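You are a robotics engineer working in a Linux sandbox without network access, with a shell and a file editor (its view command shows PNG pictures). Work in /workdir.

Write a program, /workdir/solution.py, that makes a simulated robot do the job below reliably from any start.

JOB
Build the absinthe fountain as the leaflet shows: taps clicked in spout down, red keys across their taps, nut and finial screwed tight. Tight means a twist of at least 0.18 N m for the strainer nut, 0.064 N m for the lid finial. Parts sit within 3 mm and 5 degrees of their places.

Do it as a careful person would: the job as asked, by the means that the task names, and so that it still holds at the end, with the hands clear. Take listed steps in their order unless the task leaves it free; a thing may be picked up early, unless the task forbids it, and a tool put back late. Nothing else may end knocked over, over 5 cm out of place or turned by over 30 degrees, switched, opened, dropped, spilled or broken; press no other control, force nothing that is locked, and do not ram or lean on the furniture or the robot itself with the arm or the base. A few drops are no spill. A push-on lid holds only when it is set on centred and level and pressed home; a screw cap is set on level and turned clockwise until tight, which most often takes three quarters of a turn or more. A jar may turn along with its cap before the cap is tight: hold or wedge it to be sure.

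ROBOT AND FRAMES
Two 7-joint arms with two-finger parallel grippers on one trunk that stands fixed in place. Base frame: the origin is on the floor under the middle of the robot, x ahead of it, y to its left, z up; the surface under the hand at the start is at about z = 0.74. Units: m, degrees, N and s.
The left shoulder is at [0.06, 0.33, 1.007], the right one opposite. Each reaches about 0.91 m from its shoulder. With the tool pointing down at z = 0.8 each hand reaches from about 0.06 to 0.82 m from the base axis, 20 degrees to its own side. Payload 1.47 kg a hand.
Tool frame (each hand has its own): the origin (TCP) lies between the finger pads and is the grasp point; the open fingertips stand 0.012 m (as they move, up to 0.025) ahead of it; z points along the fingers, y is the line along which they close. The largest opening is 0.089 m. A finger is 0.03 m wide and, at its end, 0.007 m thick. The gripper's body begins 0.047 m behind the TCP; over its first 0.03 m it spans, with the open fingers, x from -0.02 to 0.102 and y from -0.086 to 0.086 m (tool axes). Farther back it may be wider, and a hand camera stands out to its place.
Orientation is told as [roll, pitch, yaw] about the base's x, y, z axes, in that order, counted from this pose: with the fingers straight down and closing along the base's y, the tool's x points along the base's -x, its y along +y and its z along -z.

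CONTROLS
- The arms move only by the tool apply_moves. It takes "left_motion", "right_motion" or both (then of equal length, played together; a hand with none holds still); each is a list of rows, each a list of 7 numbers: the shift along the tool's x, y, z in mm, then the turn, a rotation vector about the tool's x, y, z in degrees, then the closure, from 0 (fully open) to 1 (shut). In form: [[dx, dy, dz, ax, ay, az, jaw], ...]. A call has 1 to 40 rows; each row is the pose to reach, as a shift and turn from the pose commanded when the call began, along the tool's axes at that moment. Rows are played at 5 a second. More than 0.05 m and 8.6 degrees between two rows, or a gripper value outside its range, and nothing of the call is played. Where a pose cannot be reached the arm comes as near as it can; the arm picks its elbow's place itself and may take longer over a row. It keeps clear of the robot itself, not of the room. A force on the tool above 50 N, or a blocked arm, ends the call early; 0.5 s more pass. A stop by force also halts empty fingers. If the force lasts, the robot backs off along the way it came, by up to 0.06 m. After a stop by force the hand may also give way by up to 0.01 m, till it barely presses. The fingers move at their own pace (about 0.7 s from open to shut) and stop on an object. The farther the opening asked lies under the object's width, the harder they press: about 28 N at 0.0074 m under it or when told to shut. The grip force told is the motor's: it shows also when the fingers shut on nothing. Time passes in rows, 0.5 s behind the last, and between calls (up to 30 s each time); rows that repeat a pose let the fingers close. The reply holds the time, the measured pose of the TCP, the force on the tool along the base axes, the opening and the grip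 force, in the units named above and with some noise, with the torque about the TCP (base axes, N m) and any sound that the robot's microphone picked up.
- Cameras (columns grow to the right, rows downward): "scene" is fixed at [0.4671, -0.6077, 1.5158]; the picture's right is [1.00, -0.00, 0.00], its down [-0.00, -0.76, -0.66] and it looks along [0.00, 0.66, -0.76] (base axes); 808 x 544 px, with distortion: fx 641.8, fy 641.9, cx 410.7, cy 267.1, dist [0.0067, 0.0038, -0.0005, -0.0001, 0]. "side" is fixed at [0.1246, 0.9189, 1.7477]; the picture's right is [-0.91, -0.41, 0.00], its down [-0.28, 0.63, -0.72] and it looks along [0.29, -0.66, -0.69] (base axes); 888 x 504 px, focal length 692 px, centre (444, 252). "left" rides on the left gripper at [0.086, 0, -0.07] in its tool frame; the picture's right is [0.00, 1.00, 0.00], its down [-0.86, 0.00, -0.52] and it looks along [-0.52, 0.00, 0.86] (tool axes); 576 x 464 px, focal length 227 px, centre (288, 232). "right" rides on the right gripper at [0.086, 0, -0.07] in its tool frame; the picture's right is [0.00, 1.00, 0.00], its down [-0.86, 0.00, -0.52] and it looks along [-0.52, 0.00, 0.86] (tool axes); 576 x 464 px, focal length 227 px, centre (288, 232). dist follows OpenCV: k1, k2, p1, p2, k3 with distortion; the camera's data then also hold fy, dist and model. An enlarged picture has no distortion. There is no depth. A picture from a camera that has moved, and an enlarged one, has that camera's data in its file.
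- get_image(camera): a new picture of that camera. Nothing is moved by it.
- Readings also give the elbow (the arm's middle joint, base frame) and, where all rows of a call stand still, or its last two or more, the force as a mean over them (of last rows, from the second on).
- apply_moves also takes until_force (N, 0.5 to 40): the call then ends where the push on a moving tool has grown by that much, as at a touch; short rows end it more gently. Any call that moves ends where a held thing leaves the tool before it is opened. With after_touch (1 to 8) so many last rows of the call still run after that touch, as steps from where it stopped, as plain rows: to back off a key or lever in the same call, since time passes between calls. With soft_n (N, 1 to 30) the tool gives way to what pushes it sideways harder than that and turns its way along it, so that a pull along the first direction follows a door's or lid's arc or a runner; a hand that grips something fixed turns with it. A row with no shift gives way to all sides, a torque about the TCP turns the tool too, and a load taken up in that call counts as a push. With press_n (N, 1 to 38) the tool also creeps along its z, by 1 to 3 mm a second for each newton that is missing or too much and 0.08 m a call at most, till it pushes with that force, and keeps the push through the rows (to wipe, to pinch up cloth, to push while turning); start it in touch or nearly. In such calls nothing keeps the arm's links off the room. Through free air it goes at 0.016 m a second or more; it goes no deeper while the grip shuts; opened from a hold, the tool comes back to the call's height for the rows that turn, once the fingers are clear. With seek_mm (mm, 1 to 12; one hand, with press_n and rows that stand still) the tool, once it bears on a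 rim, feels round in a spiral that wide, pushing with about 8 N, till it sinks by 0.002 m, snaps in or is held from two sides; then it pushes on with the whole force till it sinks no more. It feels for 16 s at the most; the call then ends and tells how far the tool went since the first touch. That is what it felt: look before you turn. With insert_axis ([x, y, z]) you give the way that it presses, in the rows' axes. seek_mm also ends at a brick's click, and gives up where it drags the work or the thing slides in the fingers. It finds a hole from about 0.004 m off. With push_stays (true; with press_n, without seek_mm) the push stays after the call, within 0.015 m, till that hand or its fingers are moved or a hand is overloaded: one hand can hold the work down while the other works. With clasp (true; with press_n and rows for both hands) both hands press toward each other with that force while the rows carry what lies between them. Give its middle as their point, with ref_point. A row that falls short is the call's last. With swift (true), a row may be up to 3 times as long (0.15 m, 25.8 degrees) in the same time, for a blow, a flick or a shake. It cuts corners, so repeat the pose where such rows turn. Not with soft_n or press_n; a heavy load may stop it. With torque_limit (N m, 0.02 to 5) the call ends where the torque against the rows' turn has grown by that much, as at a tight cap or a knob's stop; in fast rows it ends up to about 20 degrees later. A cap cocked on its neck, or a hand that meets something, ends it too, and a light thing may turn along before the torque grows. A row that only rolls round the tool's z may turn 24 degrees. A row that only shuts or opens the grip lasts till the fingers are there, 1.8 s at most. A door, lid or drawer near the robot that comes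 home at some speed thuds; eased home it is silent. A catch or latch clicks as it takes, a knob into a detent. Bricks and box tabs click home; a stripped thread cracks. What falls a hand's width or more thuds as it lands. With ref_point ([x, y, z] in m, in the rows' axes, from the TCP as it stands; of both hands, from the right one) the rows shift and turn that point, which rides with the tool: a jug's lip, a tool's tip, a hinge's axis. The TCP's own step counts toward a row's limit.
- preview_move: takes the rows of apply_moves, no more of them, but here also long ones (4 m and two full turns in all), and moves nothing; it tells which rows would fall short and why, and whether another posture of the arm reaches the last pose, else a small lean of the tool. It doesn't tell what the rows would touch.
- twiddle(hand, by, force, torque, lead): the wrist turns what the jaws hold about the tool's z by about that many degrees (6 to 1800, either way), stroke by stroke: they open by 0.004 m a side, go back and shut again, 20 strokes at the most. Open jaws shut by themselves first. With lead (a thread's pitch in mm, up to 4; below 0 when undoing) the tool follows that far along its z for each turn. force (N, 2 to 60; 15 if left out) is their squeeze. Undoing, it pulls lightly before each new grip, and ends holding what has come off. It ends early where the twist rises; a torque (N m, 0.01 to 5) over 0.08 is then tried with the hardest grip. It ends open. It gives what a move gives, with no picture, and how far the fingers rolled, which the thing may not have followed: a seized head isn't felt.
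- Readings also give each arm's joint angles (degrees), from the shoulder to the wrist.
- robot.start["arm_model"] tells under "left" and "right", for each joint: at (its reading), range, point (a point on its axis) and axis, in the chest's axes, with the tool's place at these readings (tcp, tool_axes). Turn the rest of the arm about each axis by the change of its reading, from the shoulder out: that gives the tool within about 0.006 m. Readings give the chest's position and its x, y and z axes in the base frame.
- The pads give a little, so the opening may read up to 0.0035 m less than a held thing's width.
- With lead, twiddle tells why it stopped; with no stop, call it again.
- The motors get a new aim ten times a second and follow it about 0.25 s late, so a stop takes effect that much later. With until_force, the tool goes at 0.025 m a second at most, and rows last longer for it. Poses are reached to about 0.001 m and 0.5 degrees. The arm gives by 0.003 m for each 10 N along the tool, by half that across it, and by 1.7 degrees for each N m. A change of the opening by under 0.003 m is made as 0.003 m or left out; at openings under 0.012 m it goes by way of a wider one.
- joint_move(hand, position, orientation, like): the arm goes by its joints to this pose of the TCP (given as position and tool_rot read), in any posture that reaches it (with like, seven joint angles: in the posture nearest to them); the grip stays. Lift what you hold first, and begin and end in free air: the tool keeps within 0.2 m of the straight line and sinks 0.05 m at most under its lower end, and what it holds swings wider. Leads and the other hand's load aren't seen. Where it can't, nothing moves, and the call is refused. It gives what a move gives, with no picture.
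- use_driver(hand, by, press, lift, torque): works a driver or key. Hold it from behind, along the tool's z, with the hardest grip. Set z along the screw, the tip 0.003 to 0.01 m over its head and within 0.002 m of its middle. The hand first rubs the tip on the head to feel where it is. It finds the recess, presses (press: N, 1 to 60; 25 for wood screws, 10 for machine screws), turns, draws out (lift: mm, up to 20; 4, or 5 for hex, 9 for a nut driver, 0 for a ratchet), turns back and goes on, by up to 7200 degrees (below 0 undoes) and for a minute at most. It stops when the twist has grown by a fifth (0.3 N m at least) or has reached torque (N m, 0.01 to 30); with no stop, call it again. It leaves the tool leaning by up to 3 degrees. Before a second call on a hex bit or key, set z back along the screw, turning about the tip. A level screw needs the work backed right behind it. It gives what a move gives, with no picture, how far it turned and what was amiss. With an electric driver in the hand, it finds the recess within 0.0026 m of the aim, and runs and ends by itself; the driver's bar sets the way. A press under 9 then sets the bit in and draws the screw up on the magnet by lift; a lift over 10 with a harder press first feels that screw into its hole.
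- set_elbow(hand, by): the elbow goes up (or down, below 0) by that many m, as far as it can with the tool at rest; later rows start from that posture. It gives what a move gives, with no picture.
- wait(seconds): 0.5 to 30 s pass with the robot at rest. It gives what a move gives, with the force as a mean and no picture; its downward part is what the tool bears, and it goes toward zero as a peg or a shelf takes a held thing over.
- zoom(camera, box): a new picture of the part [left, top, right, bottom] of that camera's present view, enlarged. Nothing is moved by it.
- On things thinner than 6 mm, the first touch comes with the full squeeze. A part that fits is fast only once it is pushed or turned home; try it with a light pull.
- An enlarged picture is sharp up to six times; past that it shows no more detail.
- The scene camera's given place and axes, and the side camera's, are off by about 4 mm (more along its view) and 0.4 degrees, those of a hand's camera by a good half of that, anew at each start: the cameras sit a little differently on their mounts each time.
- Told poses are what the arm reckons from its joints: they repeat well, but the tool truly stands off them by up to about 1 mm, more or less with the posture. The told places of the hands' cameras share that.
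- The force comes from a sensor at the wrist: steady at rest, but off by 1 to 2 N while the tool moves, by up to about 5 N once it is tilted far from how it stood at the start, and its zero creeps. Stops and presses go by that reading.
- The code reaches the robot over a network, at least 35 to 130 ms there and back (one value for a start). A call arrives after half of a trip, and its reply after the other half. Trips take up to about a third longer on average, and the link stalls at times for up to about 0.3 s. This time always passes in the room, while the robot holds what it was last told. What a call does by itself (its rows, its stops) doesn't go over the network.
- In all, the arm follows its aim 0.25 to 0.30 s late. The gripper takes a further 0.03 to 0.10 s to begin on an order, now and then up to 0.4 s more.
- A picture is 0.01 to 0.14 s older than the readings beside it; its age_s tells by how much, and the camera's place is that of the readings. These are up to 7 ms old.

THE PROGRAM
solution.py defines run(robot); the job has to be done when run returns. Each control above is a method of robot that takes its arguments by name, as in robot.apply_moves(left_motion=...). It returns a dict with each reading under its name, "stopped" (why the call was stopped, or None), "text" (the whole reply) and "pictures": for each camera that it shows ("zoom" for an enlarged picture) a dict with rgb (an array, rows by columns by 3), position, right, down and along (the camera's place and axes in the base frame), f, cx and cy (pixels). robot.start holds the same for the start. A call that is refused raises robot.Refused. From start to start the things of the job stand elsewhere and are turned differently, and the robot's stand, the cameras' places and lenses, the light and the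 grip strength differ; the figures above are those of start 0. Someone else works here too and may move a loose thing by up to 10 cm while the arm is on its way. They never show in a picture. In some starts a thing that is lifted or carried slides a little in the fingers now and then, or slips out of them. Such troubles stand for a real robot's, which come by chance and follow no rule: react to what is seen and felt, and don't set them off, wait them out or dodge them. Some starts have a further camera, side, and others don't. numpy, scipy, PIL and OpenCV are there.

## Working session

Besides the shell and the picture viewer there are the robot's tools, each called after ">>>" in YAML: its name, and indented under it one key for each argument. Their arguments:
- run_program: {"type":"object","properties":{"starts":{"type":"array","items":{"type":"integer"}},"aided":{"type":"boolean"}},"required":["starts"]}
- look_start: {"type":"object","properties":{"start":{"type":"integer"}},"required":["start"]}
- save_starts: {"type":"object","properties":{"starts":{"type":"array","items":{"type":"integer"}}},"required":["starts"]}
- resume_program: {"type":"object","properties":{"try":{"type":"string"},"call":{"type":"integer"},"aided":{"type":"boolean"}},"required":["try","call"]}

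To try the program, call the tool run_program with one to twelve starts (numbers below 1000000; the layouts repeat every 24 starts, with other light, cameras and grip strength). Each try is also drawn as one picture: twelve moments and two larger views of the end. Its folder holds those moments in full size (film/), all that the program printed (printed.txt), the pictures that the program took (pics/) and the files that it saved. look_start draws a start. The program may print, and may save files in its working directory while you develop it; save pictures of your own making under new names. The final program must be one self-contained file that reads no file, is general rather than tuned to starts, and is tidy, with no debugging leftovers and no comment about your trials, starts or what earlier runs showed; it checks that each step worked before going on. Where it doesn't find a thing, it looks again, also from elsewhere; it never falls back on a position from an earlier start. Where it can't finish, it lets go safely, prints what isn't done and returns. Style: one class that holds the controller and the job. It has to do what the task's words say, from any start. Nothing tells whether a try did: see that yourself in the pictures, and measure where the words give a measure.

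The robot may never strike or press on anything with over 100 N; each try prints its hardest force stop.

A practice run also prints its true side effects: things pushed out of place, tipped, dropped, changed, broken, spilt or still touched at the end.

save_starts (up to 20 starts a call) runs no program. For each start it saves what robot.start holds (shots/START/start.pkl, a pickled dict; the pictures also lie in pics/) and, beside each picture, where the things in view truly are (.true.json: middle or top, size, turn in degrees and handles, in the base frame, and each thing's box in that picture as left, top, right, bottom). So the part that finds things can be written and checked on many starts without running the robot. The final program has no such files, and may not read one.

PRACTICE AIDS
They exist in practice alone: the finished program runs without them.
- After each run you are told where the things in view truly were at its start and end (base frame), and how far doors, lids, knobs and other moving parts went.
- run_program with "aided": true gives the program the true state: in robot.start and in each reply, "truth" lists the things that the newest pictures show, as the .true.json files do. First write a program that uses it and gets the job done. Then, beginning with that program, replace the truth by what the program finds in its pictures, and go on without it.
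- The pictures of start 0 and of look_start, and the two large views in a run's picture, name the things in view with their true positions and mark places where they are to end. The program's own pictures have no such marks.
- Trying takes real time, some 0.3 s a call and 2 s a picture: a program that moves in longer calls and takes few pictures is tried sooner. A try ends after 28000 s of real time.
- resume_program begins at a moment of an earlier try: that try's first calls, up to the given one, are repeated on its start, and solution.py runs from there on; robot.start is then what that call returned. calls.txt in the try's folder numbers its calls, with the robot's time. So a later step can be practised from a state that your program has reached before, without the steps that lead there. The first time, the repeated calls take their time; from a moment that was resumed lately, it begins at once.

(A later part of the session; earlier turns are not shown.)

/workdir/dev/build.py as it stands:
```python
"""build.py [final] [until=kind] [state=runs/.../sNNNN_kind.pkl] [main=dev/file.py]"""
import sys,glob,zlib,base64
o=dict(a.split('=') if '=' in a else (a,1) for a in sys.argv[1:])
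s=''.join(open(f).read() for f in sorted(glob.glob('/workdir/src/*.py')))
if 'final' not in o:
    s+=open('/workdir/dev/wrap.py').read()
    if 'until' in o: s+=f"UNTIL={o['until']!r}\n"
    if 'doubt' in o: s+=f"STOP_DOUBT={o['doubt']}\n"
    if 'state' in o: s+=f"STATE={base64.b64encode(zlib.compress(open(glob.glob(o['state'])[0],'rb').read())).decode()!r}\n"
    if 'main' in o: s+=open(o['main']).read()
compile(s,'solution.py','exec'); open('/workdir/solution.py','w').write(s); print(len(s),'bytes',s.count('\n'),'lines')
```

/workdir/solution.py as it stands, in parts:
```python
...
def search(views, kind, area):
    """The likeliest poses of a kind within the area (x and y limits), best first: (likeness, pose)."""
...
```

```bash
cd /workdir; grep "route\|REFUSED" runs/079_start75/log.txt | cut -c1-200; grep -c "joint" runs/079_start75/log.txt; cat src/j_job.py
```

```text
   route right berths 2 spread 0 None 2s
   route right berths 2 spread 12 3 0s
44

    # ------------------------------------------------------------ screwing

    def hub_drift(self):
        """How far the hub has turned since it was set in the middle of its play; infinite if that is more than the play allows."""
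        drift = np.inf if self.square is None else wrap(heading(self.foot.pose[:3, 0]) - self.square)
        return drift if abs(drift) < HUB_PLAY / 2 + 1 else np.inf

    def feel_play(self, stance, slack):
        """Pushes a spout to both ends of the hub's play. Gives the angle at which the hand stands then, and that of the middle."""
        hand, centre, at, ends = stance.hand, self.foot.pose[:3, 3], 0.0, []
        zero = self.mean_twist(hand, self.foot)
        for sense in (-1, 1):
            while sense * at < 18 and any(sense * (zero - feel(hand, self.foot)) < 0.16 for feel in (self.twist, self.mean_twist)):
                at += sense
                if self.play({hand: [about(centre, at) @ stance.tool] * 3}):
                    raise Setback(f"the {hand} hand was stopped at the spout")
            ends.append(wrap(heading(self.tool(hand)[:3, 3] - centre) - heading(stance.tool[:3, 3] - centre)))
        if ends[1] - ends[0] - slack < HUB_PLAY - 2.5:
            raise Setback("the hub doesn't turn freely")
        return at, ends[1] - slack / 2 - HUB_PLAY / 2

    def at_spout(self):
        """A stance with open pads round a spout from which the hand can swing about the stem."""
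        found, swings = [], about(self.foot.pose[:3, 3], np.array([-18, 18]))
        for tap in self.all("tap"):
            chosen = [grip for grip in grips("tap", [tap.pose], self.supports()) if grip.width < 10 and grip.tool[0, 2] > 0.6]
            found += self.options("tap", chosen, tap.pose @ shift(-5), swings, tap).values()
        if not found:
            raise Setback("no hand can get at a spout")
        return min(found, key=lambda stance: stance.cost + self.doubt * self.random.random())

    def square_hub(self):
        """The hub has play on the stem. Brings it to the middle of that."""
        centre, stance = self.foot.pose[:3, 3], self.at_spout()
        self.approach(stance)
        self.reach_round(stance.hand, stance.tool, stance.grip)
        slack = spout_slack(stance.grip)
        at, midway = self.feel_play(stance, slack) if self.hub_drift() == np.inf else (0.0, -self.hub_drift())
        for goal in (midway + np.sign(midway - at) * slack / 2, midway):
            self.play({stance.hand: swung(stance.tool, centre, at, goal, 1)})
            at = goal
        self.release(stance.hand)
        self.relocate(self.foot, about(centre, at) @ self.foot.pose)
        self.read_foot()
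        self.square = heading(self.foot.pose[:3, 0])
        self.report("the hub is in the middle of its play")

    def plan_turning(self, thing):
        """The stance that gives long strokes on a screwed part, with the hand as upright as can be."""
        place, found = place_of(thing.seat), []
        chosen = [above_base(grip) for grip in grips(thing.kind, [place], self.supports())]
        for hand in HANDS:
            world = self.world(hand, thing)
            for stance in stances(hand, chosen, place @ ROUND, [shift(z=10)], world).values():
                stance.arc = arc(hand, stance.joints[0], place[:3, 3], gripper(opening_for(stance.grip)), world)
                stance.cost += 400 / (stance.arc.first - stance.arc.last + 1) + angle(stance.tool[:3, 2], -Z) / 30
                stance.cost += self.doubt * self.random.random()
                stance.joints = np.vstack([stance.joints, stance.arc.postures[::2]])
                found.append(stance)
        best = easiest(found)
        if not best or best.arc.first - best.arc.last < 30:
            raise Setback(f"no hand has room to turn the {thing.kind}")
        return best

    def bear_down(self, hand, push):
        """Lowers the aim of a hand that grips something fixed till it pushes straight down so hard. Gives the shift."""
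        aim, tool, free, along = self.aim[hand], self.tool(hand), self.force(hand), self.aim[hand][:3, 2]
        for _ in range(5):
            missing = free + push * Z - self.force(hand)
            if np.linalg.norm(missing) < 1 + push / 10:
                break
            self.play({hand: [pose(-MM * (0.18 * missing + 0.35 * along * (along @ missing))) @ self.aim[hand]] * 3})
            if (tool - self.tool(hand))[2, 3] > 2 * MM:
                raise Setback(f"the {hand} hand slides down what it grips")
        return self.aim[hand] @ np.linalg.inv(aim)

    def turn_tight(self, stance, thing):
        """Turns a gripped part clockwise, stroke by stroke, till it is tight.

        The nut's stroke that draws it home goes through in one. The finial's strokes bear down, which keeps the lid from turning along.
        """
        hand, swing, thread = stance.hand, stance.arc, THREADS[thing.kind]
        tool, span, at, down = self.aim[hand], swing.first - swing.last, 0.0, np.eye(4)
        lead = max(span - thread.rush - thread.pull - 3, 25)
        met, idle, twists = False, [], []

        def jaws(opening):
            """Opens or shuts the jaws; the axis of the strokes gives way to the force that the grip brings."""
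            before = self.force(hand)
            self.set_jaws(hand, opening)
            return pose(0.15 * MM * (before - self.force(hand)) * (1 if opening else -1))

        def ease():
            if thread.push:
                self.play({hand: [about(thing.pose[:3, 3], at) @ tool] * 2})

        for _ in range(int(720 * thread.turns / span) + 12):
            ahead = 360 * thread.turns - thing.turned
            home = met or (thread.rush and -15 < ahead < lead + 5)
            if home:
                by = min(span, thread.pull if met else ahead + thread.rush)
            else:
                by = min(span, ahead - lead) if thread.rush and ahead > 0 else span
            near = met or ahead - by < 45
            if not (met and at - by >= swing.last):
                ease()
                change = jaws(opening_for(stance.grip))
                idle.append((1, at / 100, self.twist(hand, thing)))
                self.play({hand: swung(tool, thing.pose[:3, 3], at, swing.first, 22)}, swift=True)
                idle.append((1, swing.first / 100, self.twist(hand, thing)))
                change, at = jaws(0) @ change, swing.first
                tool, thing.pose = change @ tool, change @ thing.pose
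                self.check_grip(hand)
                down = self.bear_down(hand, thread.push if near else thread.push / 3)
            lower = shift(z=-thread.pitch * np.clip(ahead, 0, by) / 360)
            tool, thing.pose = lower @ tool, lower @ thing.pose
            options = {"swift": True} if home else {"torque_limit": 1.2 * thread.tight if near else 0.22}
            stopped = self.play({hand: [down @ row for row in swung(tool, thing.pose[:3, 3], at, at - by, 22 if home else 8.4)]}, **options)
            reached = heading(self.aim[hand][:3, :3] @ tool[0, :3])
            zero = np.linalg.lstsq(np.array(idle)[:, :2], np.array(idle)[:, 2], rcond=0.05)[0] @ (1, reached / 100)
            twist = self.twist(hand, thing) - zero
            thing.turned, at, twists = thing.turned + at - reached, reached, twists + [twist] if home else []
            if home and (twist > 1.1 * thread.tight + 0.04 or (len(twists) > 3 and np.mean(twists[-4:]) > thread.tight + 0.025)):
                self.report(f"the {thing.kind} is tight at {twist:.2f} N m")
                ease()
                return
            met = twist > 0.15 or (ahead - by < 45 and (stopped or twist > 0.3 * thread.tight + 0.025))
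        raise Setback(f"the {thing.kind} doesn't get tight")

    def grip_to_turn(self, thing):
        """Closes a hand on a screwed part, and gives its stance."""
        stance = self.plan_turning(thing)
        planned = place_of(thing.seat)[:3, 3]
        self.approach(stance)
        self.inspect(thing, stance)
        self.park(OTHER[stance.hand])
        self.close_on(stance.hand, pose(thing.pose[:3, 3] - planned) @ stance.tool, stance.grip)
        return stance

    def distrust_keys(self):
        """The keys sit loosely in their taps, so they are looked at again whenever the fountain has been shaken."""
        for key in self.all("key"):
            key.done = False

    def tighten(self, thing):
        """Screws a part home that sits on its stud."""
        stance = self.grip_to_turn(thing)
        self.turn_tight(stance, thing)
        self.release(stance.hand)
        all_turns = thing.turned > 360 * THREADS[thing.kind].turns - 60
        if not self.approve(thing, stance, strict=False, proud=(1.4 if all_turns else 0.5) + self.doubt / 3):
            raise Setback(f"the {thing.kind} is tight before it is home")
        self.distrust_keys()
        self.read_foot()

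    def swivel(self):
        """Takes some of the fountain's weight by its tight nut and gives it about a quarter turn, which brings the far tap to the side.

        The hand turns farther than that, since the pads slip a little.
        """
        self.make_way()
        nut = self.all("nut")[0]
        stance = self.grip_to_turn(nut)
        hand, swing, centre, tool, at = stance.hand, stance.arc, nut.pose[:3, 3], self.aim[stance.hand], 0.0
        strokes = int(np.ceil(110 / (swing.first - swing.last)))
        self.distrust_keys()
        for _ in range(strokes):
            self.set_jaws(hand, opening_for(stance.grip))
            self.play({hand: swung(tool, centre, at, swing.first, 8)})
            self.set_jaws(hand, 0)
            self.check_grip(hand)
            at = swing.first - 110 / strokes
            self.press(hand, [self.aim[hand]] * 10 + swung(tool, centre, swing.first, at, 5), -PAYLOAD)
            self.play({hand: between(self.aim[hand], about(centre, at) @ tool, MM, 5)})
        self.release(hand)
        self.relocate(self.foot, about(centre, -90) @ self.foot.pose)
        self.read_foot()
        self.report("the fountain has been turned")

    # ------------------------------------------------------------ the job

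    def undone(self):
        """The kinds of which a part is still to be fitted, in the leaflet's order."""
        return [kind for kind in LEAFLET if sum(thing.done for thing in self.all(kind)) < COUNT.get(kind, 1)]

    def free_hands(self, keep=None):
        """Lets go of what is fixed, and sets down what is carried unless it is of the kind to keep and safely held."""
        for hand in HANDS:
            if not self.held[hand]:
                self.release(hand)
        for hand, hold in list(self.held.items()):
            if hold and (hold.thing.kind != keep or self.shaky(hand)):
                self.make_way()
                if self.doubt > 2 or not self.set_down(hold.thing):
                    self.lower(hand)

    def hub_is_due(self, kind):
        """Whether the hub is to be squared now: before the keys go in, and again before the nut clamps it if it has drifted."""
        if kind == "key":
            return self.square is None and len(self.loose("key")) == COUNT["key"]
        return kind == "nut" and not self.loose("nut") and abs(self.hub_drift()) > 3.8

    def step(self, kind):
        """Does the next thing that this kind needs; after setbacks, the parts that are left take turns."""
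        free = not any(self.held.values())
        left = [thing for thing in self.all(kind) if free and thing.built and not thing.done]
        left = sorted(left, key=lambda thing: thing.pose[0, 3]) + self.loose(kind)[:1]
        thing = left[int(2 * self.doubt) % len(left)] if left else None
        if free and self.key_out_of_reach:
            self.key_out_of_reach = False
            self.swivel()
        elif free and not self.surveyed:
            self.survey()
            self.read_foot()
            self.surveyed = True
        elif free and self.hub_is_due(kind) and self.doubt < 1.5:
            self.make_way()
            self.square_hub()
        elif thing and thing.built:
            self.make_way()
            (self.tighten if kind in THREADS else self.reseat)(thing)
        else:
            if free and len(self.fountain()) <= 3 and self.doubt < 1.5:
                self.make_room()
            self.put_on(kind)

    def build(self):
        """Works through the leaflet. After a setback it looks afresh and tries otherwise, till its patience with a part is spent."""
        setbacks = Counter()
        while self.undone():
            kind = self.undone()[0]
            part = kind, sum(thing.done for thing in self.things), sum(thing.built for thing in self.all("key"))
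            if setbacks[part] >= 7:
                break
            self.doubt = 0.5 * setbacks[part]
            try:
                self.free_hands(keep=kind if setbacks[part] % 3 else None)
                self.step(kind)
            except MISHAPS as setback:
                self.report(setback)
                setbacks[part] += 1
                self.surveyed = False
                self.key_out_of_reach = isinstance(setback, OutOfReach) and setbacks[part] > 1 and self.undone()[:2] == ["key", "lid"]

    def stand_clear(self):
        """Frees and parks the hands, and tells how the job stands."""
        for doubt, action in ((0, self.free_hands), (3, self.free_hands), (3, self.make_way)):
            self.doubt = doubt
            try:
                action()
            except MISHAPS as setback:
                self.report(setback)
        self.report("not done: " + ", ".join(self.undone()) if self.undone() else "the fountain is built")


def run(robot):
    builder = FountainBuilder(robot)
    try:
        builder.build()
    finally:
        builder.stand_clear()
```

```bash
cd /workdir; cp -r src bak/src_080; python3 dev/build.py final; python3 - <<'E'
import ast,re,collections
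s=open('solution.py').read()
t=ast.parse(s)
names=collections.Counter(re.findall(r'[A-Za-z_]\w*',s))
defs=[n.name for n in ast.walk(t) if isinstance(n,(ast.FunctionDef,ast.ClassDef))]
defs+=[x.id for n in t.body if isinstance(n,ast.Assign) for tg in n.targets for x in ast.walk(tg) if isinstance(x,ast.Name)]
defs+=[(a.asname or a.name) for n in t.body if isinstance(n,(ast.Import,ast.ImportFrom)) for a in n.names]
print('unused',[d for d in defs if names[d]<2])
print([l for l in s.splitlines() if re.search(r'\b(truth|debug|trial|run \d|start \d|TODO|open\()',l)])
print(max(map(len,s.splitlines())))
E
head -40 solution.py; grep -n "^ *#" solution.py | cut -c1-170
```

```text
122020 bytes 2411 lines
unused ['run', '__init__', 'Y']
[]
147
"""Builds the absinthe fountain with two arms, guided by the hand cameras and the wrist forces."""
from collections import Counter
from contextlib import contextmanager
from functools import lru_cache
from itertools import product
from types import SimpleNamespace as Record

import cv2
import numpy as np
from scipy import ndimage
from scipy.optimize import linear_sum_assignment
from scipy.sparse.csgraph import dijkstra
from scipy.spatial import cKDTree
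from scipy.spatial.transform import Rotation

MM = 0.001
X, Y, Z = np.eye(3)
TABLE = 0.74


# ---------------------------------------------------------------- poses

def rot(axis, degrees):
    """Rotation matrices about the x (0), y (1) or z (2) axis."""
    a = np.radians(degrees)
    m = np.zeros(np.shape(a) + (3, 3))
    i, j = (axis + 1) % 3, (axis + 2) % 3
    m[..., axis, axis] = 1
    m[..., i, i] = m[..., j, j] = np.cos(a)
    m[..., j, i] = np.sin(a)
    m[..., i, j] = -np.sin(a)
    return m


def pose(position=(0, 0, 0), rotation=np.eye(3)):
    position, rotation = np.asarray(position, float), np.asarray(rotation, float)
    m = np.zeros(np.broadcast_shapes(position.shape[:-1], rotation.shape[:-2]) + (4, 4))
    m[..., :3, :3], m[..., :3, 3], m[..., 3, 3] = rotation, position, 1
    return m

21:# ---------------------------------------------------------------- poses
95:# ---------------------------------------------------------------- solids: boxes and cone frustums
97:# "joins" holds the slope of the surface that goes on smoothly at either end, or SHARP where there is an edge.
255:# ---------------------------------------------------------------- the robot's body
388:# ---------------------------------------------------------------- the things on the table (mm, upright, origin at the bottom)
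422:# A key's wing is rounded: a box with these corners, and a rim of this width all round.
427:# How each kind may stand or lie, the usual way first: its turn from upright, and its height (mm) in a holder or on the seal.
446:# The moves that leave a kind looking and fitting the same.
455:# The widths (mm) of the stud at the foot's top, of its bare stem, and of the sleeve round that.
457:# Where the pads may close on each kind: a frame whose y is the closing line, the width there,
458:# and how far past that point the fingertips should reach (mm).
472:# Less sure pinches, for a thing that can't be reached otherwise.
502:# ---------------------------------------------------------------- the leaflet
504:# The parts in their order: what each sits on and where, how far out it is lined up, and from how much higher it comes (mm).
516:# How far a spout stands from the stem (mm), and how far the hub can turn on the stem's square (degrees).
518:# For the screwed parts: the pitch (mm), the turns down to the seat, the twist that counts as tight (N m), how far past
519:# the seat the stroke that gets there may go on unchecked, how far each further pull goes (degrees), and how hard
520:# the hand bears down at the end (N).
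549:# ---------------------------------------------------------------- fitting solids to pictures
710:# ---------------------------------------------------------------- finding things by colour in wide pictures
712:# Typical colours as they differ from the table's wood: log red/green, log blue/green, brightness.
927:# ---------------------------------------------------------------- planning: room, grips and routes
1170:# ---------------------------------------------------------------- the controller and the job
1184:# Besides setbacks, what odd pictures or readings can bring about in the sums.
1207:    # ------------------------------------------------------------ readings
1268:    # ------------------------------------------------------------ moving
1398:    # ------------------------------------------------------------ looking
1639:    # ------------------------------------------------------------ choosing how to get a thing to its seat
1792:    # ------------------------------------------------------------ handling
1939:    # ------------------------------------------------------------ seating
2151:    # ------------------------------------------------------------ screwing
2330:    # ------------------------------------------------------------ the job
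```

```bash
cd /workdir; cat src/i_seating.py
```

```text
    # ------------------------------------------------------------ seating

    def seat_pose(self, plan, out=0.0):
        """The tool pose that has the held thing so many mm out from its seat."""
        return place_of(plan.seat, out) @ SYMMETRY[plan.thing.kind][plan.put.index] @ np.linalg.inv(self.held[plan.put.hand].offset)

    def short(self, plan):
        """How many mm the held thing is short of its seat."""
        return (self.tool(plan.put.hand) - self.seat_pose(plan))[:3, 3] @ outward(plan.seat) / MM

    def meeting(self, thing, parent):
        """The points of a thing and of its parent that lie near each other, and the parent's solids there."""
        own, theirs = skin_of(thing), skin_of(parent)
        gaps = cKDTree(own).query(theirs)[0]
        theirs = theirs[gaps < gaps.min() + 45 * MM]
        gaps = cKDTree(theirs).query(own)[0]
        near = distance(solids_of(parent), theirs).min(1) < 3 * MM
        return own[gaps < gaps.min() + 30 * MM], theirs, SHAPES[parent.kind][near]

    def line_up(self, plan):
        """Brings the held thing before its seat and corrects it by what the cameras see.

        The bowl and the nut go by the hub, for the stud hardly shows through the glass.
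        """
        hand, seat, thing = plan.put.hand, plan.seat, plan.thing
        hold, above = self.held[hand], self.aim[hand]
        parent = self.all("hub")[0] if thing.kind in ("bowl", "nut") else seat.parent
        if self.move(hand, self.seat_pose(plan, seat.hover + 2), step=4 * MM, until_force=4):
            self.move(hand, above)
        for _ in range(3):
            own, theirs, solids = self.meeting(thing, parent)
            views = self.look_round(plan.put, [(thing, own), (parent, theirs)], np.vstack([skin_of(thing), theirs]), 2)
            self.read_hold(hand, views, parent, solids)
            if self.shaky(hand):
                raise Setback(f"the {thing.kind} has slid in the fingers")
            goal = self.seat_pose(plan, seat.hover)
            d, r = difference(thing.pose, goal @ hold.offset)
            self.move(hand, goal, step=4 * MM, swing=3)
            if np.linalg.norm(d) < 6 * MM and np.linalg.norm(r) < 5:
                return
        raise Setback(f"the {thing.kind} can't be lined up")

    def feed(self, plan, force, slack, out=-6.0):
        """Moves the held thing in till it meets this force. If that is over slack mm short of its seat, tries a little to each side."""
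        hand, hold = plan.put.hand, self.held[plan.put.hand]
        across = np.linalg.svd(outward(plan.seat)[None])[2][1:]
        rings = np.vstack([np.zeros(3), circle(0.9 * MM, 0, MM), circle(1.8 * MM, 0, 1.1 * MM), np.zeros(3)])
        least, steps = np.inf, []
        while True:
            self.move(hand, self.seat_pose(plan, out), step=2 * MM, until_force=force)
            short = self.short(plan)
            if short <= slack:
                return
            if short < least - 2.5:
                least, steps = short, list(np.diff(rings[:, :2], axis=0) @ across)
            if not steps:
                raise Setback(f"the {plan.thing.kind} stops {short:.0f} mm short of its seat")
            back = self.seat_pose(plan, short + 2.5)
            hold.offset = pose(-steps.pop(0) @ back[:3, :3]) @ hold.offset
            self.play({hand: [back, self.seat_pose(plan, short + 2.5)]})

    def draw_back(self, plan):
        """Draws the held thing back from its seat with no more than a light pull. Tells whether it came."""
        hand, seat = plan.put.hand, plan.seat
        for _ in range(2):
            left = seat.hover - self.short(plan)
            if left < 2 or not self.move(hand, pose(outward(seat) * left * MM) @ self.aim[hand], step=1.5 * MM, until_force=4):
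                self.move(hand, pose(Z * seat.rise * MM) @ self.seat_pose(plan, seat.hover), step=5 * MM)
                return True
        return False

    def click_in(self, plan):
        """Pushes a tap into its socket till it snaps, while the other hand holds the stem against the push."""
        hand, backing, out = plan.put.hand, plan.backing, outward(plan.seat)
        other, snaps = backing.hand, self.snaps
        self.feed(plan, 3, 8, 5)
        self.approach(backing)
        stud = skin_of(self.foot)
        body = self.standing(self.fountain(), self.foot.pose, (1, 1, 0), 1)
        self.measure([self.picture(other, stud[stud[:, 2] > TABLE + 0.14])], self.fountain(), [body])
        self.close_on(other, pose(body.pose[:3, 3], backing.place[:3, :3]) @ backing.grip.tool, backing.grip)
        start, zero = self.tool(hand), {h: self.force(h) for h in HANDS}
        for _ in range(40):
            push, brace = (self.force(h) - zero[h] for h in (hand, other))
            if self.snaps > snaps or push @ out > 44:
                break
            step = np.interp(push @ out, (25, 35), (1.5, 0.7)) * MM * out
            drift = (start - self.tool(hand))[:3, 3]
            steps = {hand: 0.7 * (drift - out * (drift @ out)) - step, other: 0.2 * MM * (0.86 * push + brace) + 0.7 * step * (push @ out > 2)}
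            if self.play({h: [pose(steps[h]) @ self.aim[h]] * 2 for h in HANDS}):
                break
        self.relax(*HANDS)
        self.release(other)
        if self.snaps == snaps:
            raise Setback("the tap doesn't click")

    def press(self, hand, rows, force):
        """Plays rows while the hand pushes straight down or, with a force below 0, pulls straight up."""
        self.play({hand: rows}, press_n=abs(force), insert_axis=(-np.sign(force) * self.aim[hand][2, :3]).tolist())

    def settle(self, plan):
        """Lets the nut slide onto its stud between loosened pads, for in a firm grip it jolts the keys as its thread catches.

        Tells whether it got so far without touching the stud.
        """
        hand, hold = plan.put.hand, self.held[plan.put.hand]
        if self.move(hand, self.seat_pose(plan, 13.5), step=MM, until_force=2.5):
            return False
        self.set_jaws(hand, self.opening(hand) + 5)
        self.set_jaws(hand, 0)
        self.check_grip(hand)
        hold.thing.pose = shift(z=-5.5) @ hold.thing.pose
        hold.offset, self.held[hand] = np.linalg.inv(self.tool(hand)) @ hold.thing.pose, hold
        return True

    def start_thread(self, plan):
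        """Sets a screwed part on its stud and gives it a first turn under a light push, so that the thread takes."""
        hand, thing = plan.put.hand, plan.thing
        if thing.kind != "nut" or not self.settle(plan):
            self.feed(plan, 4, 13)
        self.park(OTHER[hand])
        centre = thing.pose[:3, 3]
        swing = arc(hand, self.joints(hand), centre, gripper(self.opening(hand)), self.world(hand))
        thing.turned = min(-swing.last, 30)
        self.press(hand, [self.aim[hand]] * 5, 4)
        self.press(hand, swung(self.aim[hand], centre, 0, -thing.turned, 7), 4)
        self.held[hand].offset = np.linalg.inv(self.tool(hand)) @ pose(thing.pose[:3, 3], place_of(plan.seat)[:3, :3])
        plan.put.index = 0
        if plan.seat.parent is self.foot and self.draw_back(plan):
            raise Setback(f"the {thing.kind}'s thread doesn't take")

    @contextmanager
    def fitting(self, plan):
        """Lets go of a thing once it is fitted. After a setback it takes the thing off again, unless it sits fast."""
        thing, hand = plan.thing, plan.put.hand
        thing.built = False
        try:
            yield
        except Setback as setback:
            self.release(OTHER[hand])
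            if not self.held[hand] or self.draw_back(plan):
                raise
            self.report(setback)
        thing.seat, thing.index, thing.built = plan.seat, plan.put.index, True
        self.release(hand)

    def approve(self, thing, stance=None, strict=True, proud=np.inf):
        """Checks by eye that a thing sits in its place, and no more than proud mm above it; if so, counts it as done.

        Keys are held to a closer limit while the bowl isn't in the way of setting them right.
        """
        gap, askew = self.inspect(thing, stance)
        high = (thing.pose - place_of(thing.seat))[2, 3] / MM
        keen = 2.3 if thing.kind == "key" and self.loose("bowl") else 3
        thing.done = max(gap, askew) < (keen if strict and not self.doubt else 4) and high < proud
        if thing.done:
            thing.pose = place_of(thing.seat) @ SYMMETRY[thing.kind][thing.index]
        self.report(f"the {thing.kind} {'sits' if thing.done else 'is off its seat'}: {gap:.1f} mm, {askew:.1f} degrees")
        return thing.done

    def bring_home(self, plan):
        """Takes the held thing the last of the way."""
        if plan.thing.kind == "tap":
            self.click_in(plan)
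        elif plan.thing.kind in THREADS:
            self.start_thread(plan)
        else:
            self.feed(plan, 6, 3.5 if plan.thing.kind in ("key", "lid") else 7)

    def put_on(self, kind):
        """Brings a part of this kind from the table to its seat."""
        plan = self.fetch(kind)
        self.travel(plan.put.hand, plan.put.joints[-1])
        with self.fitting(plan):
            self.line_up(plan)
            self.bring_home(plan)
        if kind not in THREADS:
            self.approve(plan.thing, None if kind == "key" else plan.put)

    def set_right(self, thing):
        """Grips a part that is off its seat and moves it there, or a good part of the way. The lid is lifted and set on afresh."""
        thing.pose, thing.index = thing.pose @ np.linalg.inv(SYMMETRY[thing.kind][thing.index]), 0
        out = max((thing.pose - place_of(thing.seat))[:3, 3] @ outward(thing.seat) / MM, 0)
        way = between(thing.pose, place_of(thing.seat, out), 1, 30)
        lead = way[0] @ np.linalg.inv(thing.pose)
        for awkward in (False, True):
            put = easiest(self.options(thing.kind, grips(thing.kind, [thing.pose], self.supports(), awkward), thing.pose, [lead], thing).values())
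            if put:
                break
        plan = put and self.with_backing(Record(thing=thing, seat=thing.seat, put=put, cost=0))
        if not plan:
            raise OutOfReach(f"no hand can get at the {thing.kind}")
        self.approach(put)
        self.grasp(put.hand, thing, put.grip, SYMMETRY[thing.kind][put.index])
        with self.fitting(plan):
            if thing.kind == "lid":
                self.move(put.hand, pose(Z * 20 * MM) @ self.aim[put.hand], step=3 * MM)
                self.line_up(plan)
            else:
                self.move(put.hand, self.seat_pose(plan, out) if len(way) == 1 else lead @ self.aim[put.hand], step=2 * MM, swing=2, until_force=8)
            if len(way) == 1:
                self.bring_home(plan)

    def reseat(self, thing):
        """Looks at a part that may be off its seat, and sets it right while it is."""
        for attempt in range(5):
            if self.approve(thing, strict=attempt < 2):
                return
            self.make_way()
            self.set_right(thing)
        raise Setback(f"the {thing.kind} won't sit")
```

>>> run_program:
  starts: [76,77,78,79,80,81]

```text
start 76: the program ran to its end; ended at 3171 s after 1696 calls; force stops 0; side effects: none; picture: runs/080_start76/film.png
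truly, at the start (base frame, m): stem sleeve middle [0.756, 0.083, 0.79], turned 53.0 degrees; tap hub middle [0.715, -0.256, 0.755], turned 108.0 degrees; tap key middle [0.557, -0.111, 0.756], turned -80.0 degrees; tap key middle [0.504, 0.089, 0.756], turned 47.0 degrees; tap key middle [0.691, -0.129, 0.756], turned 142.0 degrees; tap key middle [0.49, -0.133, 0.756], turned 76.0 degrees; bowl seal middle [0.584, -0.183, 0.744], turned -6.0 degrees; fountain bowl middle [0.682, 0.237, 0.782], turned 176.0 degrees; fountain lid middle [0.546, 0.344, 0.765], turned 89.0 degrees; drip tap middle [0.439, 0.303, 0.761], turned -90.0 degrees; drip tap middle [0.439, 0.251, 0.761], turned -90.0 degrees; drip tap middle [0.439, 0.199, 0.761], turned -90.0 degrees; drip tap middle [0.439, 0.147, 0.761], turned -90.0 degrees; strainer nut middle [0.717, -0.047, 0.752], turned 38.0 degrees; lid finial middle [0.658, -0.072, 0.751], turned 2.0 degrees; key holder middle [0.42, -0.045, 0.748], turned -90.0 degrees
truly, at the end (base frame, m): stem sleeve middle [0.621, 0.091, 0.83], turned 36.0 degrees; tap hub middle [0.621, 0.09, 0.895], turned 89.0 degrees; tap key middle [0.621, 0.161, 0.906], turned -180.0 degrees; tap key middle [0.692, 0.09, 0.906], turned 90.0 degrees; tap key middle [0.62, 0.019, 0.906], turned 179.0 degrees; tap key middle [0.55, 0.091, 0.906], turned 88.0 degrees; bowl seal middle [0.62, 0.09, 0.914], turned 15.0 degrees; fountain bowl middle [0.621, 0.091, 0.961], turned -172.0 degrees; fountain lid middle [0.622, 0.092, 1.022], turned 46.0 degrees; drip tap middle [0.62, 0.031, 0.889], turned -1.0 degrees; drip tap middle [0.561, 0.091, 0.889], turned -91.0 degrees; drip tap middle [0.621, 0.15, 0.889], turned 179.0 degrees; drip tap middle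 [0.68, 0.09, 0.889], turned 89.0 degrees; strainer nut middle [0.62, 0.09, 0.957], turned 95.0 degrees; lid finial middle [0.622, 0.092, 1.053], turned -171.0 degrees; carrying post middle [0.42, 0.535, 0.825], turned 90.0 degrees
205 s: the sleeve sits: 1.0 mm, 0.4 degrees
260 s: the hub isn't where it was
490 s: the hub sits: 2.4 mm, 0.6 degrees
685 s: the tap sits: 1.6 mm, 0.7 degrees
817 s: the tap sits: 0.9 mm, 0.3 degrees
938 s: the tap sits: 1.1 mm, 0.5 degrees
1072 s: the tap sits: 0.3 mm, 0.2 degrees
1164 s: the hub is in the middle of its play
1278 s: the key sits: 0.7 mm, 0.6 degrees
1380 s: the key sits: 0.1 mm, 1.2 degrees
1410 s: the key slipped out of the left hand
1580 s: the key sits: 0.5 mm, 1.1 degrees
1667 s: the key sits: 0.4 mm, 1.9 degrees
1748 s: the seal sits: 1.0 mm, 0.9 degrees
1836 s: the bowl sits: 1.2 mm, 0.2 degrees
2215 s: the nut is tight at 0.33 N m
2227 s: the nut sits: 2.0 mm, 0.5 degrees
2292 s: the key sits: 0.5 mm, 1.6 degrees
2317 s: the key sits: 0.3 mm, 0.4 degrees
2343 s: the key sits: 0.4 mm, 1.1 degrees
2365 s: the key sits: 0.8 mm, 0.7 degrees
2397 s: the lid slipped out of the left hand
2556 s: the lid sits: 1.2 mm, 0.1 degrees
2603 s: the finial slipped out of the right hand
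2990 s: the finial is tight at 0.16 N m
3012 s: the finial sits: 0.3 mm, 0.2 degrees
3083 s: the key sits: 0.6 mm, 1.4 degrees
3109 s: the key sits: 0.9 mm, 0.8 degrees
3135 s: the key sits: 0.3 mm, 0.6 degrees
3160 s: the key sits: 0.8 mm, 0.4 degrees
3171 s: the fountain is built

start 77: the program ran to its end; ended at 2614 s after 1467 calls; force stops 0; side effects: none; picture: runs/080_start77/film.png
truly, at the start (base frame, m): stem sleeve middle [0.673, -0.184, 0.79], turned 62.0 degrees; tap hub middle [0.597, -0.208, 0.755], turned -15.0 degrees; tap key middle [0.494, -0.158, 0.756], turned 42.0 degrees; tap key middle [0.48, -0.242, 0.756], turned 44.0 degrees; tap key middle [0.552, 0.034, 0.756], turned 92.0 degrees; tap key middle [0.731, -0.113, 0.756], turned -43.0 degrees; bowl seal middle [0.697, -0.292, 0.744], turned 127.0 degrees; fountain bowl middle [0.671, 0.088, 0.782], turned 2.0 degrees; fountain lid middle [0.646, 0.223, 0.765], turned -92.0 degrees; drip tap middle [0.416, 0.201, 0.761], turned -84.0 degrees; drip tap middle [0.422, 0.149, 0.761], turned -84.0 degrees; drip tap middle [0.427, 0.097, 0.761], turned -84.0 degrees; drip tap middle [0.433, 0.046, 0.761], turned -84.0 degrees; strainer nut middle [0.408, -0.358, 0.752], turned -116.0 degrees; lid finial middle [0.731, -0.036, 0.751], turned -169.0 degrees; tap holder middle [0.43, 0.124, 0.748], turned -84.0 degrees
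truly, at the end (base frame, m): stem sleeve middle [0.621, -0.06, 0.83], turned 78.0 degrees; tap hub middle [0.62, -0.06, 0.895], turned -87.0 degrees; tap key middle [0.549, -0.063, 0.906], turned 93.0 degrees; tap key middle [0.692, -0.057, 0.906], turned -88.0 degrees; tap key middle [0.617, 0.012, 0.906], turned 4.0 degrees; tap key middle [0.623, -0.13, 0.906], turned -179.0 degrees; bowl seal middle [0.621, -0.06, 0.914], turned 88.0 degrees; fountain bowl middle [0.62, -0.059, 0.961], turned 14.0 degrees; fountain lid middle [0.62, -0.06, 1.022], turned -141.0 degrees; drip tap middle [0.623, -0.119, 0.889], turned 3.0 degrees; drip tap middle [0.618, 0.0, 0.889], turned -177.0 degrees; drip tap middle [0.561, -0.062, 0.889], turned -87.0 degrees; drip tap middle [0.68, -0.057, 0.889], turned 93.0 degrees; strainer nut middle [0.62, -0.06, 0.957], turned 176.0 degrees; lid finial middle [0.62, -0.06, 1.053], turned 150.0 degrees; carrying post middle [0.42, 0.385, 0.825], turned 90.0 degrees
284 s: the sleeve sits: 0.9 mm, 0.3 degrees
383 s: the hub sits: 0.4 mm, 0.1 degrees
547 s: the tap sits: 1.6 mm, 0.6 degrees
689 s: the tap sits: 1.6 mm, 0.4 degrees
822 s: the tap sits: 1.3 mm, 0.2 degrees
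943 s: the tap sits: 0.6 mm, 0.2 degrees
1031 s: the hub is in the middle of its play
1183 s: the key is off its seat: 0.2 mm, 3.4 degrees
1203 s: the key is off its seat: 0.5 mm, 2.9 degrees
1242 s: the key is off its seat: 0.7 mm, 2.6 degrees
1281 s: the key sits: 0.6 mm, 1.5 degrees
1367 s: the key sits: 0.4 mm, 1.8 degrees
1445 s: the key sits: 0.6 mm, 0.6 degrees
1516 s: the key sits: 1.4 mm, 0.7 degrees
1587 s: the seal sits: 0.3 mm, 0.2 degrees
1660 s: the bowl sits: 0.7 mm, 0.1 degrees
2008 s: the nut is tight at 0.37 N m
2019 s: the nut sits: 0.5 mm, 1.2 degrees
2084 s: the key sits: 0.8 mm, 0.1 degrees
2107 s: the key sits: 0.6 mm, 1.5 degrees
2131 s: the key sits: 0.8 mm, 1.6 degrees
2151 s: the key sits: 0.3 mm, 1.1 degrees
2219 s: the lid sits: 2.2 mm, 0.3 degrees
2444 s: the finial is tight at 0.13 N m
2457 s: the finial sits: 0.1 mm, 0.1 degrees
2530 s: the key sits: 0.8 mm, 0.2 degrees
2555 s: the key sits: 0.6 mm, 1.6 degrees
2582 s: the key sits: 0.5 mm, 1.6 degrees
2604 s: the key sits: 0.2 mm, 0.6 degrees
2614 s: the fountain is built

start 78: the program ran to its end; ended at 2798 s after 1511 calls; force stops 0; side effects: none; picture: runs/080_start78/film.png
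truly, at the start (base frame, m): stem sleeve middle [0.59, -0.311, 0.79], turned 42.0 degrees; tap hub middle [0.655, 0.103, 0.755], turned 155.0 degrees; tap key middle [0.787, -0.214, 0.756], turned -76.0 degrees; tap key middle [0.808, -0.323, 0.756], turned 28.0 degrees; tap key middle [0.526, -0.314, 0.762], turned 166.0 degrees; tap key middle [0.847, -0.221, 0.756], turned -85.0 degrees; bowl seal middle [0.605, -0.133, 0.744], turned 141.0 degrees; fountain bowl middle [0.813, 0.167, 0.782], turned -122.0 degrees; fountain lid middle [0.65, 0.278, 0.765], turned -98.0 degrees; drip tap middle [0.516, 0.16, 0.761], turned -81.0 degrees; drip tap middle [0.524, 0.108, 0.761], turned -81.0 degrees; drip tap middle [0.533, 0.057, 0.761], turned -81.0 degrees; drip tap middle [0.541, 0.006, 0.761], turned -81.0 degrees; strainer nut middle [0.678, -0.211, 0.752], turned 159.0 degrees; lid finial middle [0.68, -0.266, 0.751], turned 140.0 degrees; key holder middle [0.529, -0.233, 0.748], turned -92.0 degrees
truly, at the end (base frame, m): stem sleeve middle [0.686, -0.065, 0.83], turned 66.0 degrees; tap hub middle [0.686, -0.064, 0.895], turned 87.0 degrees; tap key middle [0.615, -0.061, 0.906], turned -93.0 degrees; tap key middle [0.689, 0.007, 0.906], turned -2.0 degrees; tap key middle [0.683, -0.135, 0.906], turned -4.0 degrees; tap key middle [0.757, -0.068, 0.906], turned -92.0 degrees; bowl seal middle [0.686, -0.064, 0.914], turned 141.0 degrees; fountain bowl middle [0.686, -0.063, 0.961], turned -123.0 degrees; fountain lid middle [0.687, -0.064, 1.022], turned -154.0 degrees; drip tap middle [0.627, -0.061, 0.889], turned -93.0 degrees; drip tap middle [0.683, -0.124, 0.889], turned -3.0 degrees; drip tap middle [0.689, -0.005, 0.889], turned 177.0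 degrees; drip tap middle [0.745, -0.067, 0.889], turned 87.0 degrees; strainer nut middle [0.686, -0.065, 0.957], turned -60.0 degrees; lid finial middle [0.687, -0.064, 1.053], turned -158.0 degrees; carrying post middle [0.52, 0.385, 0.825], turned 90.0 degrees
294 s: the sleeve sits: 0.4 mm, 0.3 degrees
448 s: the hub stops 8 mm short of its seat
464 s: the hub is off its seat: 3.4 mm, 1.3 degrees
490 s: the hub sits: 1.2 mm, 1.1 degrees
661 s: the tap sits: 1.6 mm, 0.5 degrees
804 s: the tap sits: 1.0 mm, 1.2 degrees
938 s: the tap sits: 1.2 mm, 0.1 degrees
1068 s: the tap sits: 0.5 mm, 0.6 degrees
1164 s: the hub is in the middle of its play
1269 s: the key sits: 0.5 mm, 1.2 degrees
1348 s: the key sits: 0.8 mm, 0.5 degrees
1429 s: the key sits: 0.6 mm, 0.2 degrees
1503 s: the key sits: 0.7 mm, 1.7 degrees
1574 s: the seal sits: 0.6 mm, 0.1 degrees
1598 s: the bowl isn't where it was
1799 s: the bowl sits: 0.8 mm, 0.2 degrees
2153 s: the nut is tight at 0.39 N m
2166 s: the nut sits: 0.4 mm, 0.8 degrees
2231 s: the key sits: 0.7 mm, 0.2 degrees
2254 s: the key sits: 0.4 mm, 1.6 degrees
2276 s: the key sits: 0.6 mm, 1.5 degrees
2302 s: the key sits: 0.8 mm, 0.7 degrees
2375 s: the lid sits: 0.6 mm, 0.2 degrees
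2627 s: the finial is tight at 0.14 N m
2642 s: the finial sits: 0.3 mm, 0.7 degrees
2711 s: the key sits: 0.6 mm, 0.2 degrees
2735 s: the key sits: 0.5 mm, 1.6 degrees
2762 s: the key sits: 0.4 mm, 0.9 degrees
2787 s: the key sits: 0.7 mm, 0.7 degrees
2798 s: the fountain is built

start 79: the program ran to its end; ended at 2874 s after 1558 calls; force stops 0; side effects: none; picture: runs/080_start79/film.png
truly, at the start (base frame, m): stem sleeve middle [0.774, -0.115, 0.79], turned 165.0 degrees; tap hub middle [0.696, -0.055, 0.755], turned 29.0 degrees; tap key middle [0.412, 0.097, 0.756], turned 114.0 degrees; tap key middle [0.627, -0.094, 0.756], turned -21.0 degrees; tap key middle [0.599, -0.156, 0.756], turned -95.0 degrees; tap key middle [0.751, -0.229, 0.756], turned -23.0 degrees; bowl seal middle [0.648, -0.158, 0.744], turned -86.0 degrees; fountain bowl middle [0.762, 0.249, 0.782], turned -130.0 degrees; fountain lid middle [0.569, 0.408, 0.765], turned -15.0 degrees; drip tap middle [0.477, 0.277, 0.761], turned -84.0 degrees; drip tap middle [0.482, 0.226, 0.761], turned -84.0 degrees; drip tap middle [0.488, 0.174, 0.761], turned -84.0 degrees; drip tap middle [0.494, 0.122, 0.761], turned -84.0 degrees; strainer nut middle [0.883, -0.2, 0.752], turned -114.0 degrees; lid finial middle [0.418, -0.003, 0.751], turned -98.0 degrees; key holder middle [0.47, -0.045, 0.748], turned -90.0 degrees
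truly, at the end (base frame, m): stem sleeve middle [0.671, 0.091, 0.83], turned 175.0 degrees; tap hub middle [0.671, 0.09, 0.895], turned 89.0 degrees; tap key middle [0.672, 0.161, 0.906], turned 1.0 degrees; tap key middle [0.599, 0.091, 0.906], turned -91.0 degrees; tap key middle [0.742, 0.089, 0.906], turned -91.0 degrees; tap key middle [0.669, 0.019, 0.906], turned -2.0 degrees; bowl seal middle [0.671, 0.09, 0.914], turned -70.0 degrees; fountain bowl middle [0.671, 0.09, 0.961], turned -161.0 degrees; fountain lid middle [0.672, 0.09, 1.022], turned -52.0 degrees; drip tap middle [0.669, 0.031, 0.889], turned -1.0 degrees; drip tap middle [0.672, 0.15, 0.889], turned 179.0 degrees; drip tap middle [0.611, 0.092, 0.889], turned -91.0 degrees; drip tap middle [0.73, 0.089, 0.889], turned 89.0 degrees; strainer nut middle [0.67, 0.091, 0.957], turned -89.0 degrees; lid finial middle [0.672, 0.09, 1.053], turned -118.0 degrees; carrying post middle [0.47, 0.535, 0.825], turned 90.0 degrees
242 s: the sleeve has slid in the fingers
489 s: the sleeve sits: 0.7 mm, 0.1 degrees
601 s: the hub sits: 2.4 mm, 0.1 degrees
770 s: the tap sits: 1.6 mm, 0.9 degrees
926 s: the tap sits: 1.5 mm, 0.2 degrees
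1068 s: the tap sits: 1.2 mm, 0.4 degrees
1190 s: the tap sits: 0.8 mm, 0.3 degrees
1289 s: the hub is in the middle of its play
1397 s: the key sits: 0.2 mm, 0.5 degrees
1481 s: the key sits: 0.5 mm, 0.2 degrees
1563 s: the key sits: 0.5 mm, 0.2 degrees
1640 s: the key is off its seat: 0.4 mm, 2.9 degrees
1663 s: the key is off its seat: 0.5 mm, 2.7 degrees
1704 s: the key sits: 0.4 mm, 2.2 degrees
1770 s: the seal sits: 0.4 mm, 0.1 degrees
1844 s: the bowl sits: 0.7 mm, 0.2 degrees
2183 s: the nut is tight at 0.36 N m
2196 s: the nut sits: 0.4 mm, 0.6 degrees
2278 s: the key sits: 0.9 mm, 0.4 degrees
2299 s: the key sits: 0.4 mm, 1.2 degrees
2321 s: the key sits: 0.3 mm, 2.2 degrees
2341 s: the key sits: 0.6 mm, 0.6 degrees
2411 s: the lid sits: 0.6 mm, 0.3 degrees
2688 s: the finial is tight at 0.12 N m
2703 s: the finial sits: 0.5 mm, 0.9 degrees
2781 s: the key sits: 0.7 mm, 0.5 degrees
2807 s: the key sits: 0.5 mm, 0.6 degrees
2834 s: the key sits: 0.4 mm, 2.2 degrees
2861 s: the key sits: 0.3 mm, 0.5 degrees
2874 s: the fountain is built

start 80: the program ran to its end; ended at 2825 s after 1476 calls; force stops 0; side effects: none; picture: runs/080_start80/film.png
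truly, at the start (base frame, m): stem sleeve middle [0.637, -0.027, 0.79], turned -6.0 degrees; tap hub middle [0.635, -0.116, 0.755], turned 0.0 degrees; tap key middle [0.525, -0.083, 0.756], turned 171.0 degrees; tap key middle [0.693, -0.236, 0.756], turned -102.0 degrees; tap key middle [0.68, -0.191, 0.756], turned -71.0 degrees; tap key middle [0.496, 0.086, 0.756], turned 32.0 degrees; bowl seal middle [0.879, -0.082, 0.744], turned -26.0 degrees; fountain bowl middle [0.684, 0.292, 0.782], turned -163.0 degrees; fountain lid middle [0.546, 0.247, 0.765], turned 94.0 degrees; drip tap middle [0.414, 0.322, 0.761], turned -91.0 degrees; drip tap middle [0.413, 0.27, 0.761], turned -91.0 degrees; drip tap middle [0.412, 0.218, 0.761], turned -91.0 degrees; drip tap middle [0.411, 0.166, 0.761], turned -91.0 degrees; strainer nut middle [0.742, 0.045, 0.752], turned -99.0 degrees; lid finial middle [0.707, -0.096, 0.751], turned 118.0 degrees; tap holder middle [0.418, 0.244, 0.748], turned -91.0 degrees
truly, at the end (base frame, m): stem sleeve middle [0.621, 0.091, 0.83], turned -7.0 degrees; tap hub middle [0.62, 0.09, 0.895], turned 0.0 degrees; tap key middle [0.621, 0.161, 0.906], turned -179.0 degrees; tap key middle [0.621, 0.019, 0.906], turned 0.0 degrees; tap key middle [0.549, 0.09, 0.906], turned -89.0 degrees; tap key middle [0.692, 0.09, 0.906], turned 91.0 degrees; bowl seal middle [0.621, 0.09, 0.914], turned -1.0 degrees; fountain bowl middle [0.62, 0.091, 0.961], turned 170.0 degrees; fountain lid middle [0.621, 0.091, 1.022], turned 51.0 degrees; drip tap middle [0.62, 0.031, 0.889], turned 0.0 degrees; drip tap middle [0.561, 0.09, 0.889], turned -90.0 degrees; drip tap middle [0.62, 0.15, 0.889], turned 180.0 degrees; drip tap middle [0.68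, 0.09, 0.889], turned 90.0 degrees; strainer nut middle [0.62, 0.091, 0.957], turned 35.0 degrees; lid finial middle [0.621, 0.091, 1.053], turned -127.0 degrees; carrying post middle [0.42, 0.535, 0.825], turned 90.0 degrees
206 s: the sleeve sits: 0.5 mm, 0.3 degrees
319 s: the hub sits: 1.3 mm, 0.2 degrees
493 s: the tap sits: 1.6 mm, 0.9 degrees
641 s: the tap sits: 0.5 mm, 0.7 degrees
770 s: the tap sits: 1.0 mm, 0.3 degrees
903 s: the tap sits: 0.4 mm, 1.1 degrees
1001 s: the hub is in the middle of its play
1115 s: the key sits: 1.1 mm, 1.4 degrees
1206 s: the key sits: 0.3 mm, 0.6 degrees
1291 s: the key sits: 0.3 mm, 0.4 degrees
1375 s: the key sits: 0.4 mm, 0.6 degrees
1446 s: the seal sits: 0.7 mm, 0.3 degrees
1526 s: the bowl sits: 1.4 mm, 0.3 degrees
1585 s: the nut isn't where it was
2153 s: the nut is tight at 0.38 N m
2181 s: the nut sits: 1.2 mm, 0.1 degrees
2247 s: the key sits: 0.5 mm, 0.1 degrees
2274 s: the key sits: 0.3 mm, 0.2 degrees
2298 s: the key sits: 0.5 mm, 0.7 degrees
2322 s: the key sits: 0.4 mm, 1.8 degrees
2392 s: the lid sits: 0.6 mm, 0.1 degrees
2642 s: the finial is tight at 0.13 N m
2657 s: the finial sits: 0.3 mm, 0.5 degrees
2730 s: the key sits: 0.6 mm, 0.3 degrees
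2759 s: the key sits: 0.8 mm, 0.2 degrees
2788 s: the key sits: 0.5 mm, 0.4 degrees
2814 s: the key sits: 0.6 mm, 1.1 degrees
2825 s: the fountain is built

start 81: the program ran to its end; ended at 2721 s after 1430 calls; force stops 0; side effects: none; picture: runs/080_start81/film.png
truly, at the start (base frame, m): stem sleeve middle [0.58, -0.167, 0.79], turned 121.0 degrees; tap hub middle [0.501, -0.089, 0.755], turned 137.0 degrees; tap key middle [0.424, -0.299, 0.756], turned 140.0 degrees; tap key middle [0.486, -0.251, 0.756], turned -84.0 degrees; tap key middle [0.544, -0.228, 0.756], turned 158.0 degrees; tap key middle [0.567, -0.106, 0.756], turned 113.0 degrees; bowl seal middle [0.67, -0.166, 0.744], turned -24.0 degrees; fountain bowl middle [0.677, 0.171, 0.782], turned -98.0 degrees; fountain lid middle [0.543, 0.24, 0.765], turned 90.0 degrees; drip tap middle [0.417, 0.189, 0.761], turned -83.0 degrees; drip tap middle [0.423, 0.137, 0.761], turned -83.0 degrees; drip tap middle [0.429, 0.085, 0.761], turned -83.0 degrees; drip tap middle [0.435, 0.034, 0.761], turned -83.0 degrees; strainer nut middle [0.745, -0.107, 0.752], turned 82.0 degrees; lid finial middle [0.735, -0.301, 0.751], turned -111.0 degrees; long baffle middle [0.635, -0.486, 0.774], turned -180.0 degrees
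truly, at the end (base frame, m): stem sleeve middle [0.621, -0.01, 0.83], turned 137.0 degrees; tap hub middle [0.621, -0.01, 0.895], turned 89.0 degrees; tap key middle [0.692, -0.011, 0.906], turned -91.0 degrees; tap key middle [0.62, -0.081, 0.906], turned -1.0 degrees; tap key middle [0.55, -0.008, 0.906], turned 89.0 degrees; tap key middle [0.622, 0.061, 0.906], turned 0.0 degrees; bowl seal middle [0.62, -0.01, 0.914], turned 149.0 degrees; fountain bowl middle [0.621, -0.009, 0.961], turned -106.0 degrees; fountain lid middle [0.621, -0.01, 1.022], turned 42.0 degrees; drip tap middle [0.621, 0.05, 0.889], turned 179.0 degrees; drip tap middle [0.68, -0.01, 0.889], turned 89.0 degrees; drip tap middle [0.561, -0.009, 0.889], turned -91.0 degrees; drip tap middle [0.62, -0.069, 0.889], turned -1.0 degrees; strainer nut middle [0.62, -0.01, 0.957], turned -77.0 degrees; lid finial middle [0.621, -0.01, 1.053], turned 155.0 degrees; carrying post middle [0.42, 0.435, 0.825], turned 90.0 degrees
214 s: the sleeve sits: 0.8 mm, 0.4 degrees
361 s: the hub sits: 1.3 mm, 0.6 degrees
549 s: the tap sits: 3.0 mm, 1.6 degrees
724 s: the tap sits: 0.7 mm, 1.7 degrees
862 s: the tap sits: 1.0 mm, 0.5 degrees
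1001 s: the tap sits: 0.6 mm, 0.3 degrees
1102 s: the hub is in the middle of its play
1225 s: the key sits: 0.5 mm, 1.9 degrees
1307 s: the key sits: 1.4 mm, 0.9 degrees
1389 s: the key sits: 0.3 mm, 1.1 degrees
1479 s: the key sits: 1.2 mm, 0.9 degrees
1551 s: the seal sits: 1.0 mm, 0.6 degrees
1626 s: the bowl sits: 1.2 mm, 0.1 degrees
1986 s: the nut is tight at 0.29 N m
1999 s: the nut sits: 1.3 mm, 0.8 degrees
2070 s: the key sits: 0.9 mm, 0.8 degrees
2094 s: the key sits: 0.5 mm, 0.2 degrees
2115 s: the key sits: 0.4 mm, 2.1 degrees
2138 s: the key sits: 1.1 mm, 0.6 degrees
2208 s: the lid is off its seat: 3.1 mm, 0.1 degrees
2236 s: the lid sits: 1.0 mm, 0.2 degrees
2551 s: the finial is tight at 0.13 N m
2564 s: the finial sits: 0.4 mm, 0.2 degrees
2642 s: the key sits: 0.8 mm, 0.8 degrees
2666 s: the key sits: 0.8 mm, 0.4 degrees
2690 s: the key sits: 0.5 mm, 1.6 degrees
2712 s: the key sits: 0.8 mm, 0.3 degrees
2721 s: the fountain is built
```

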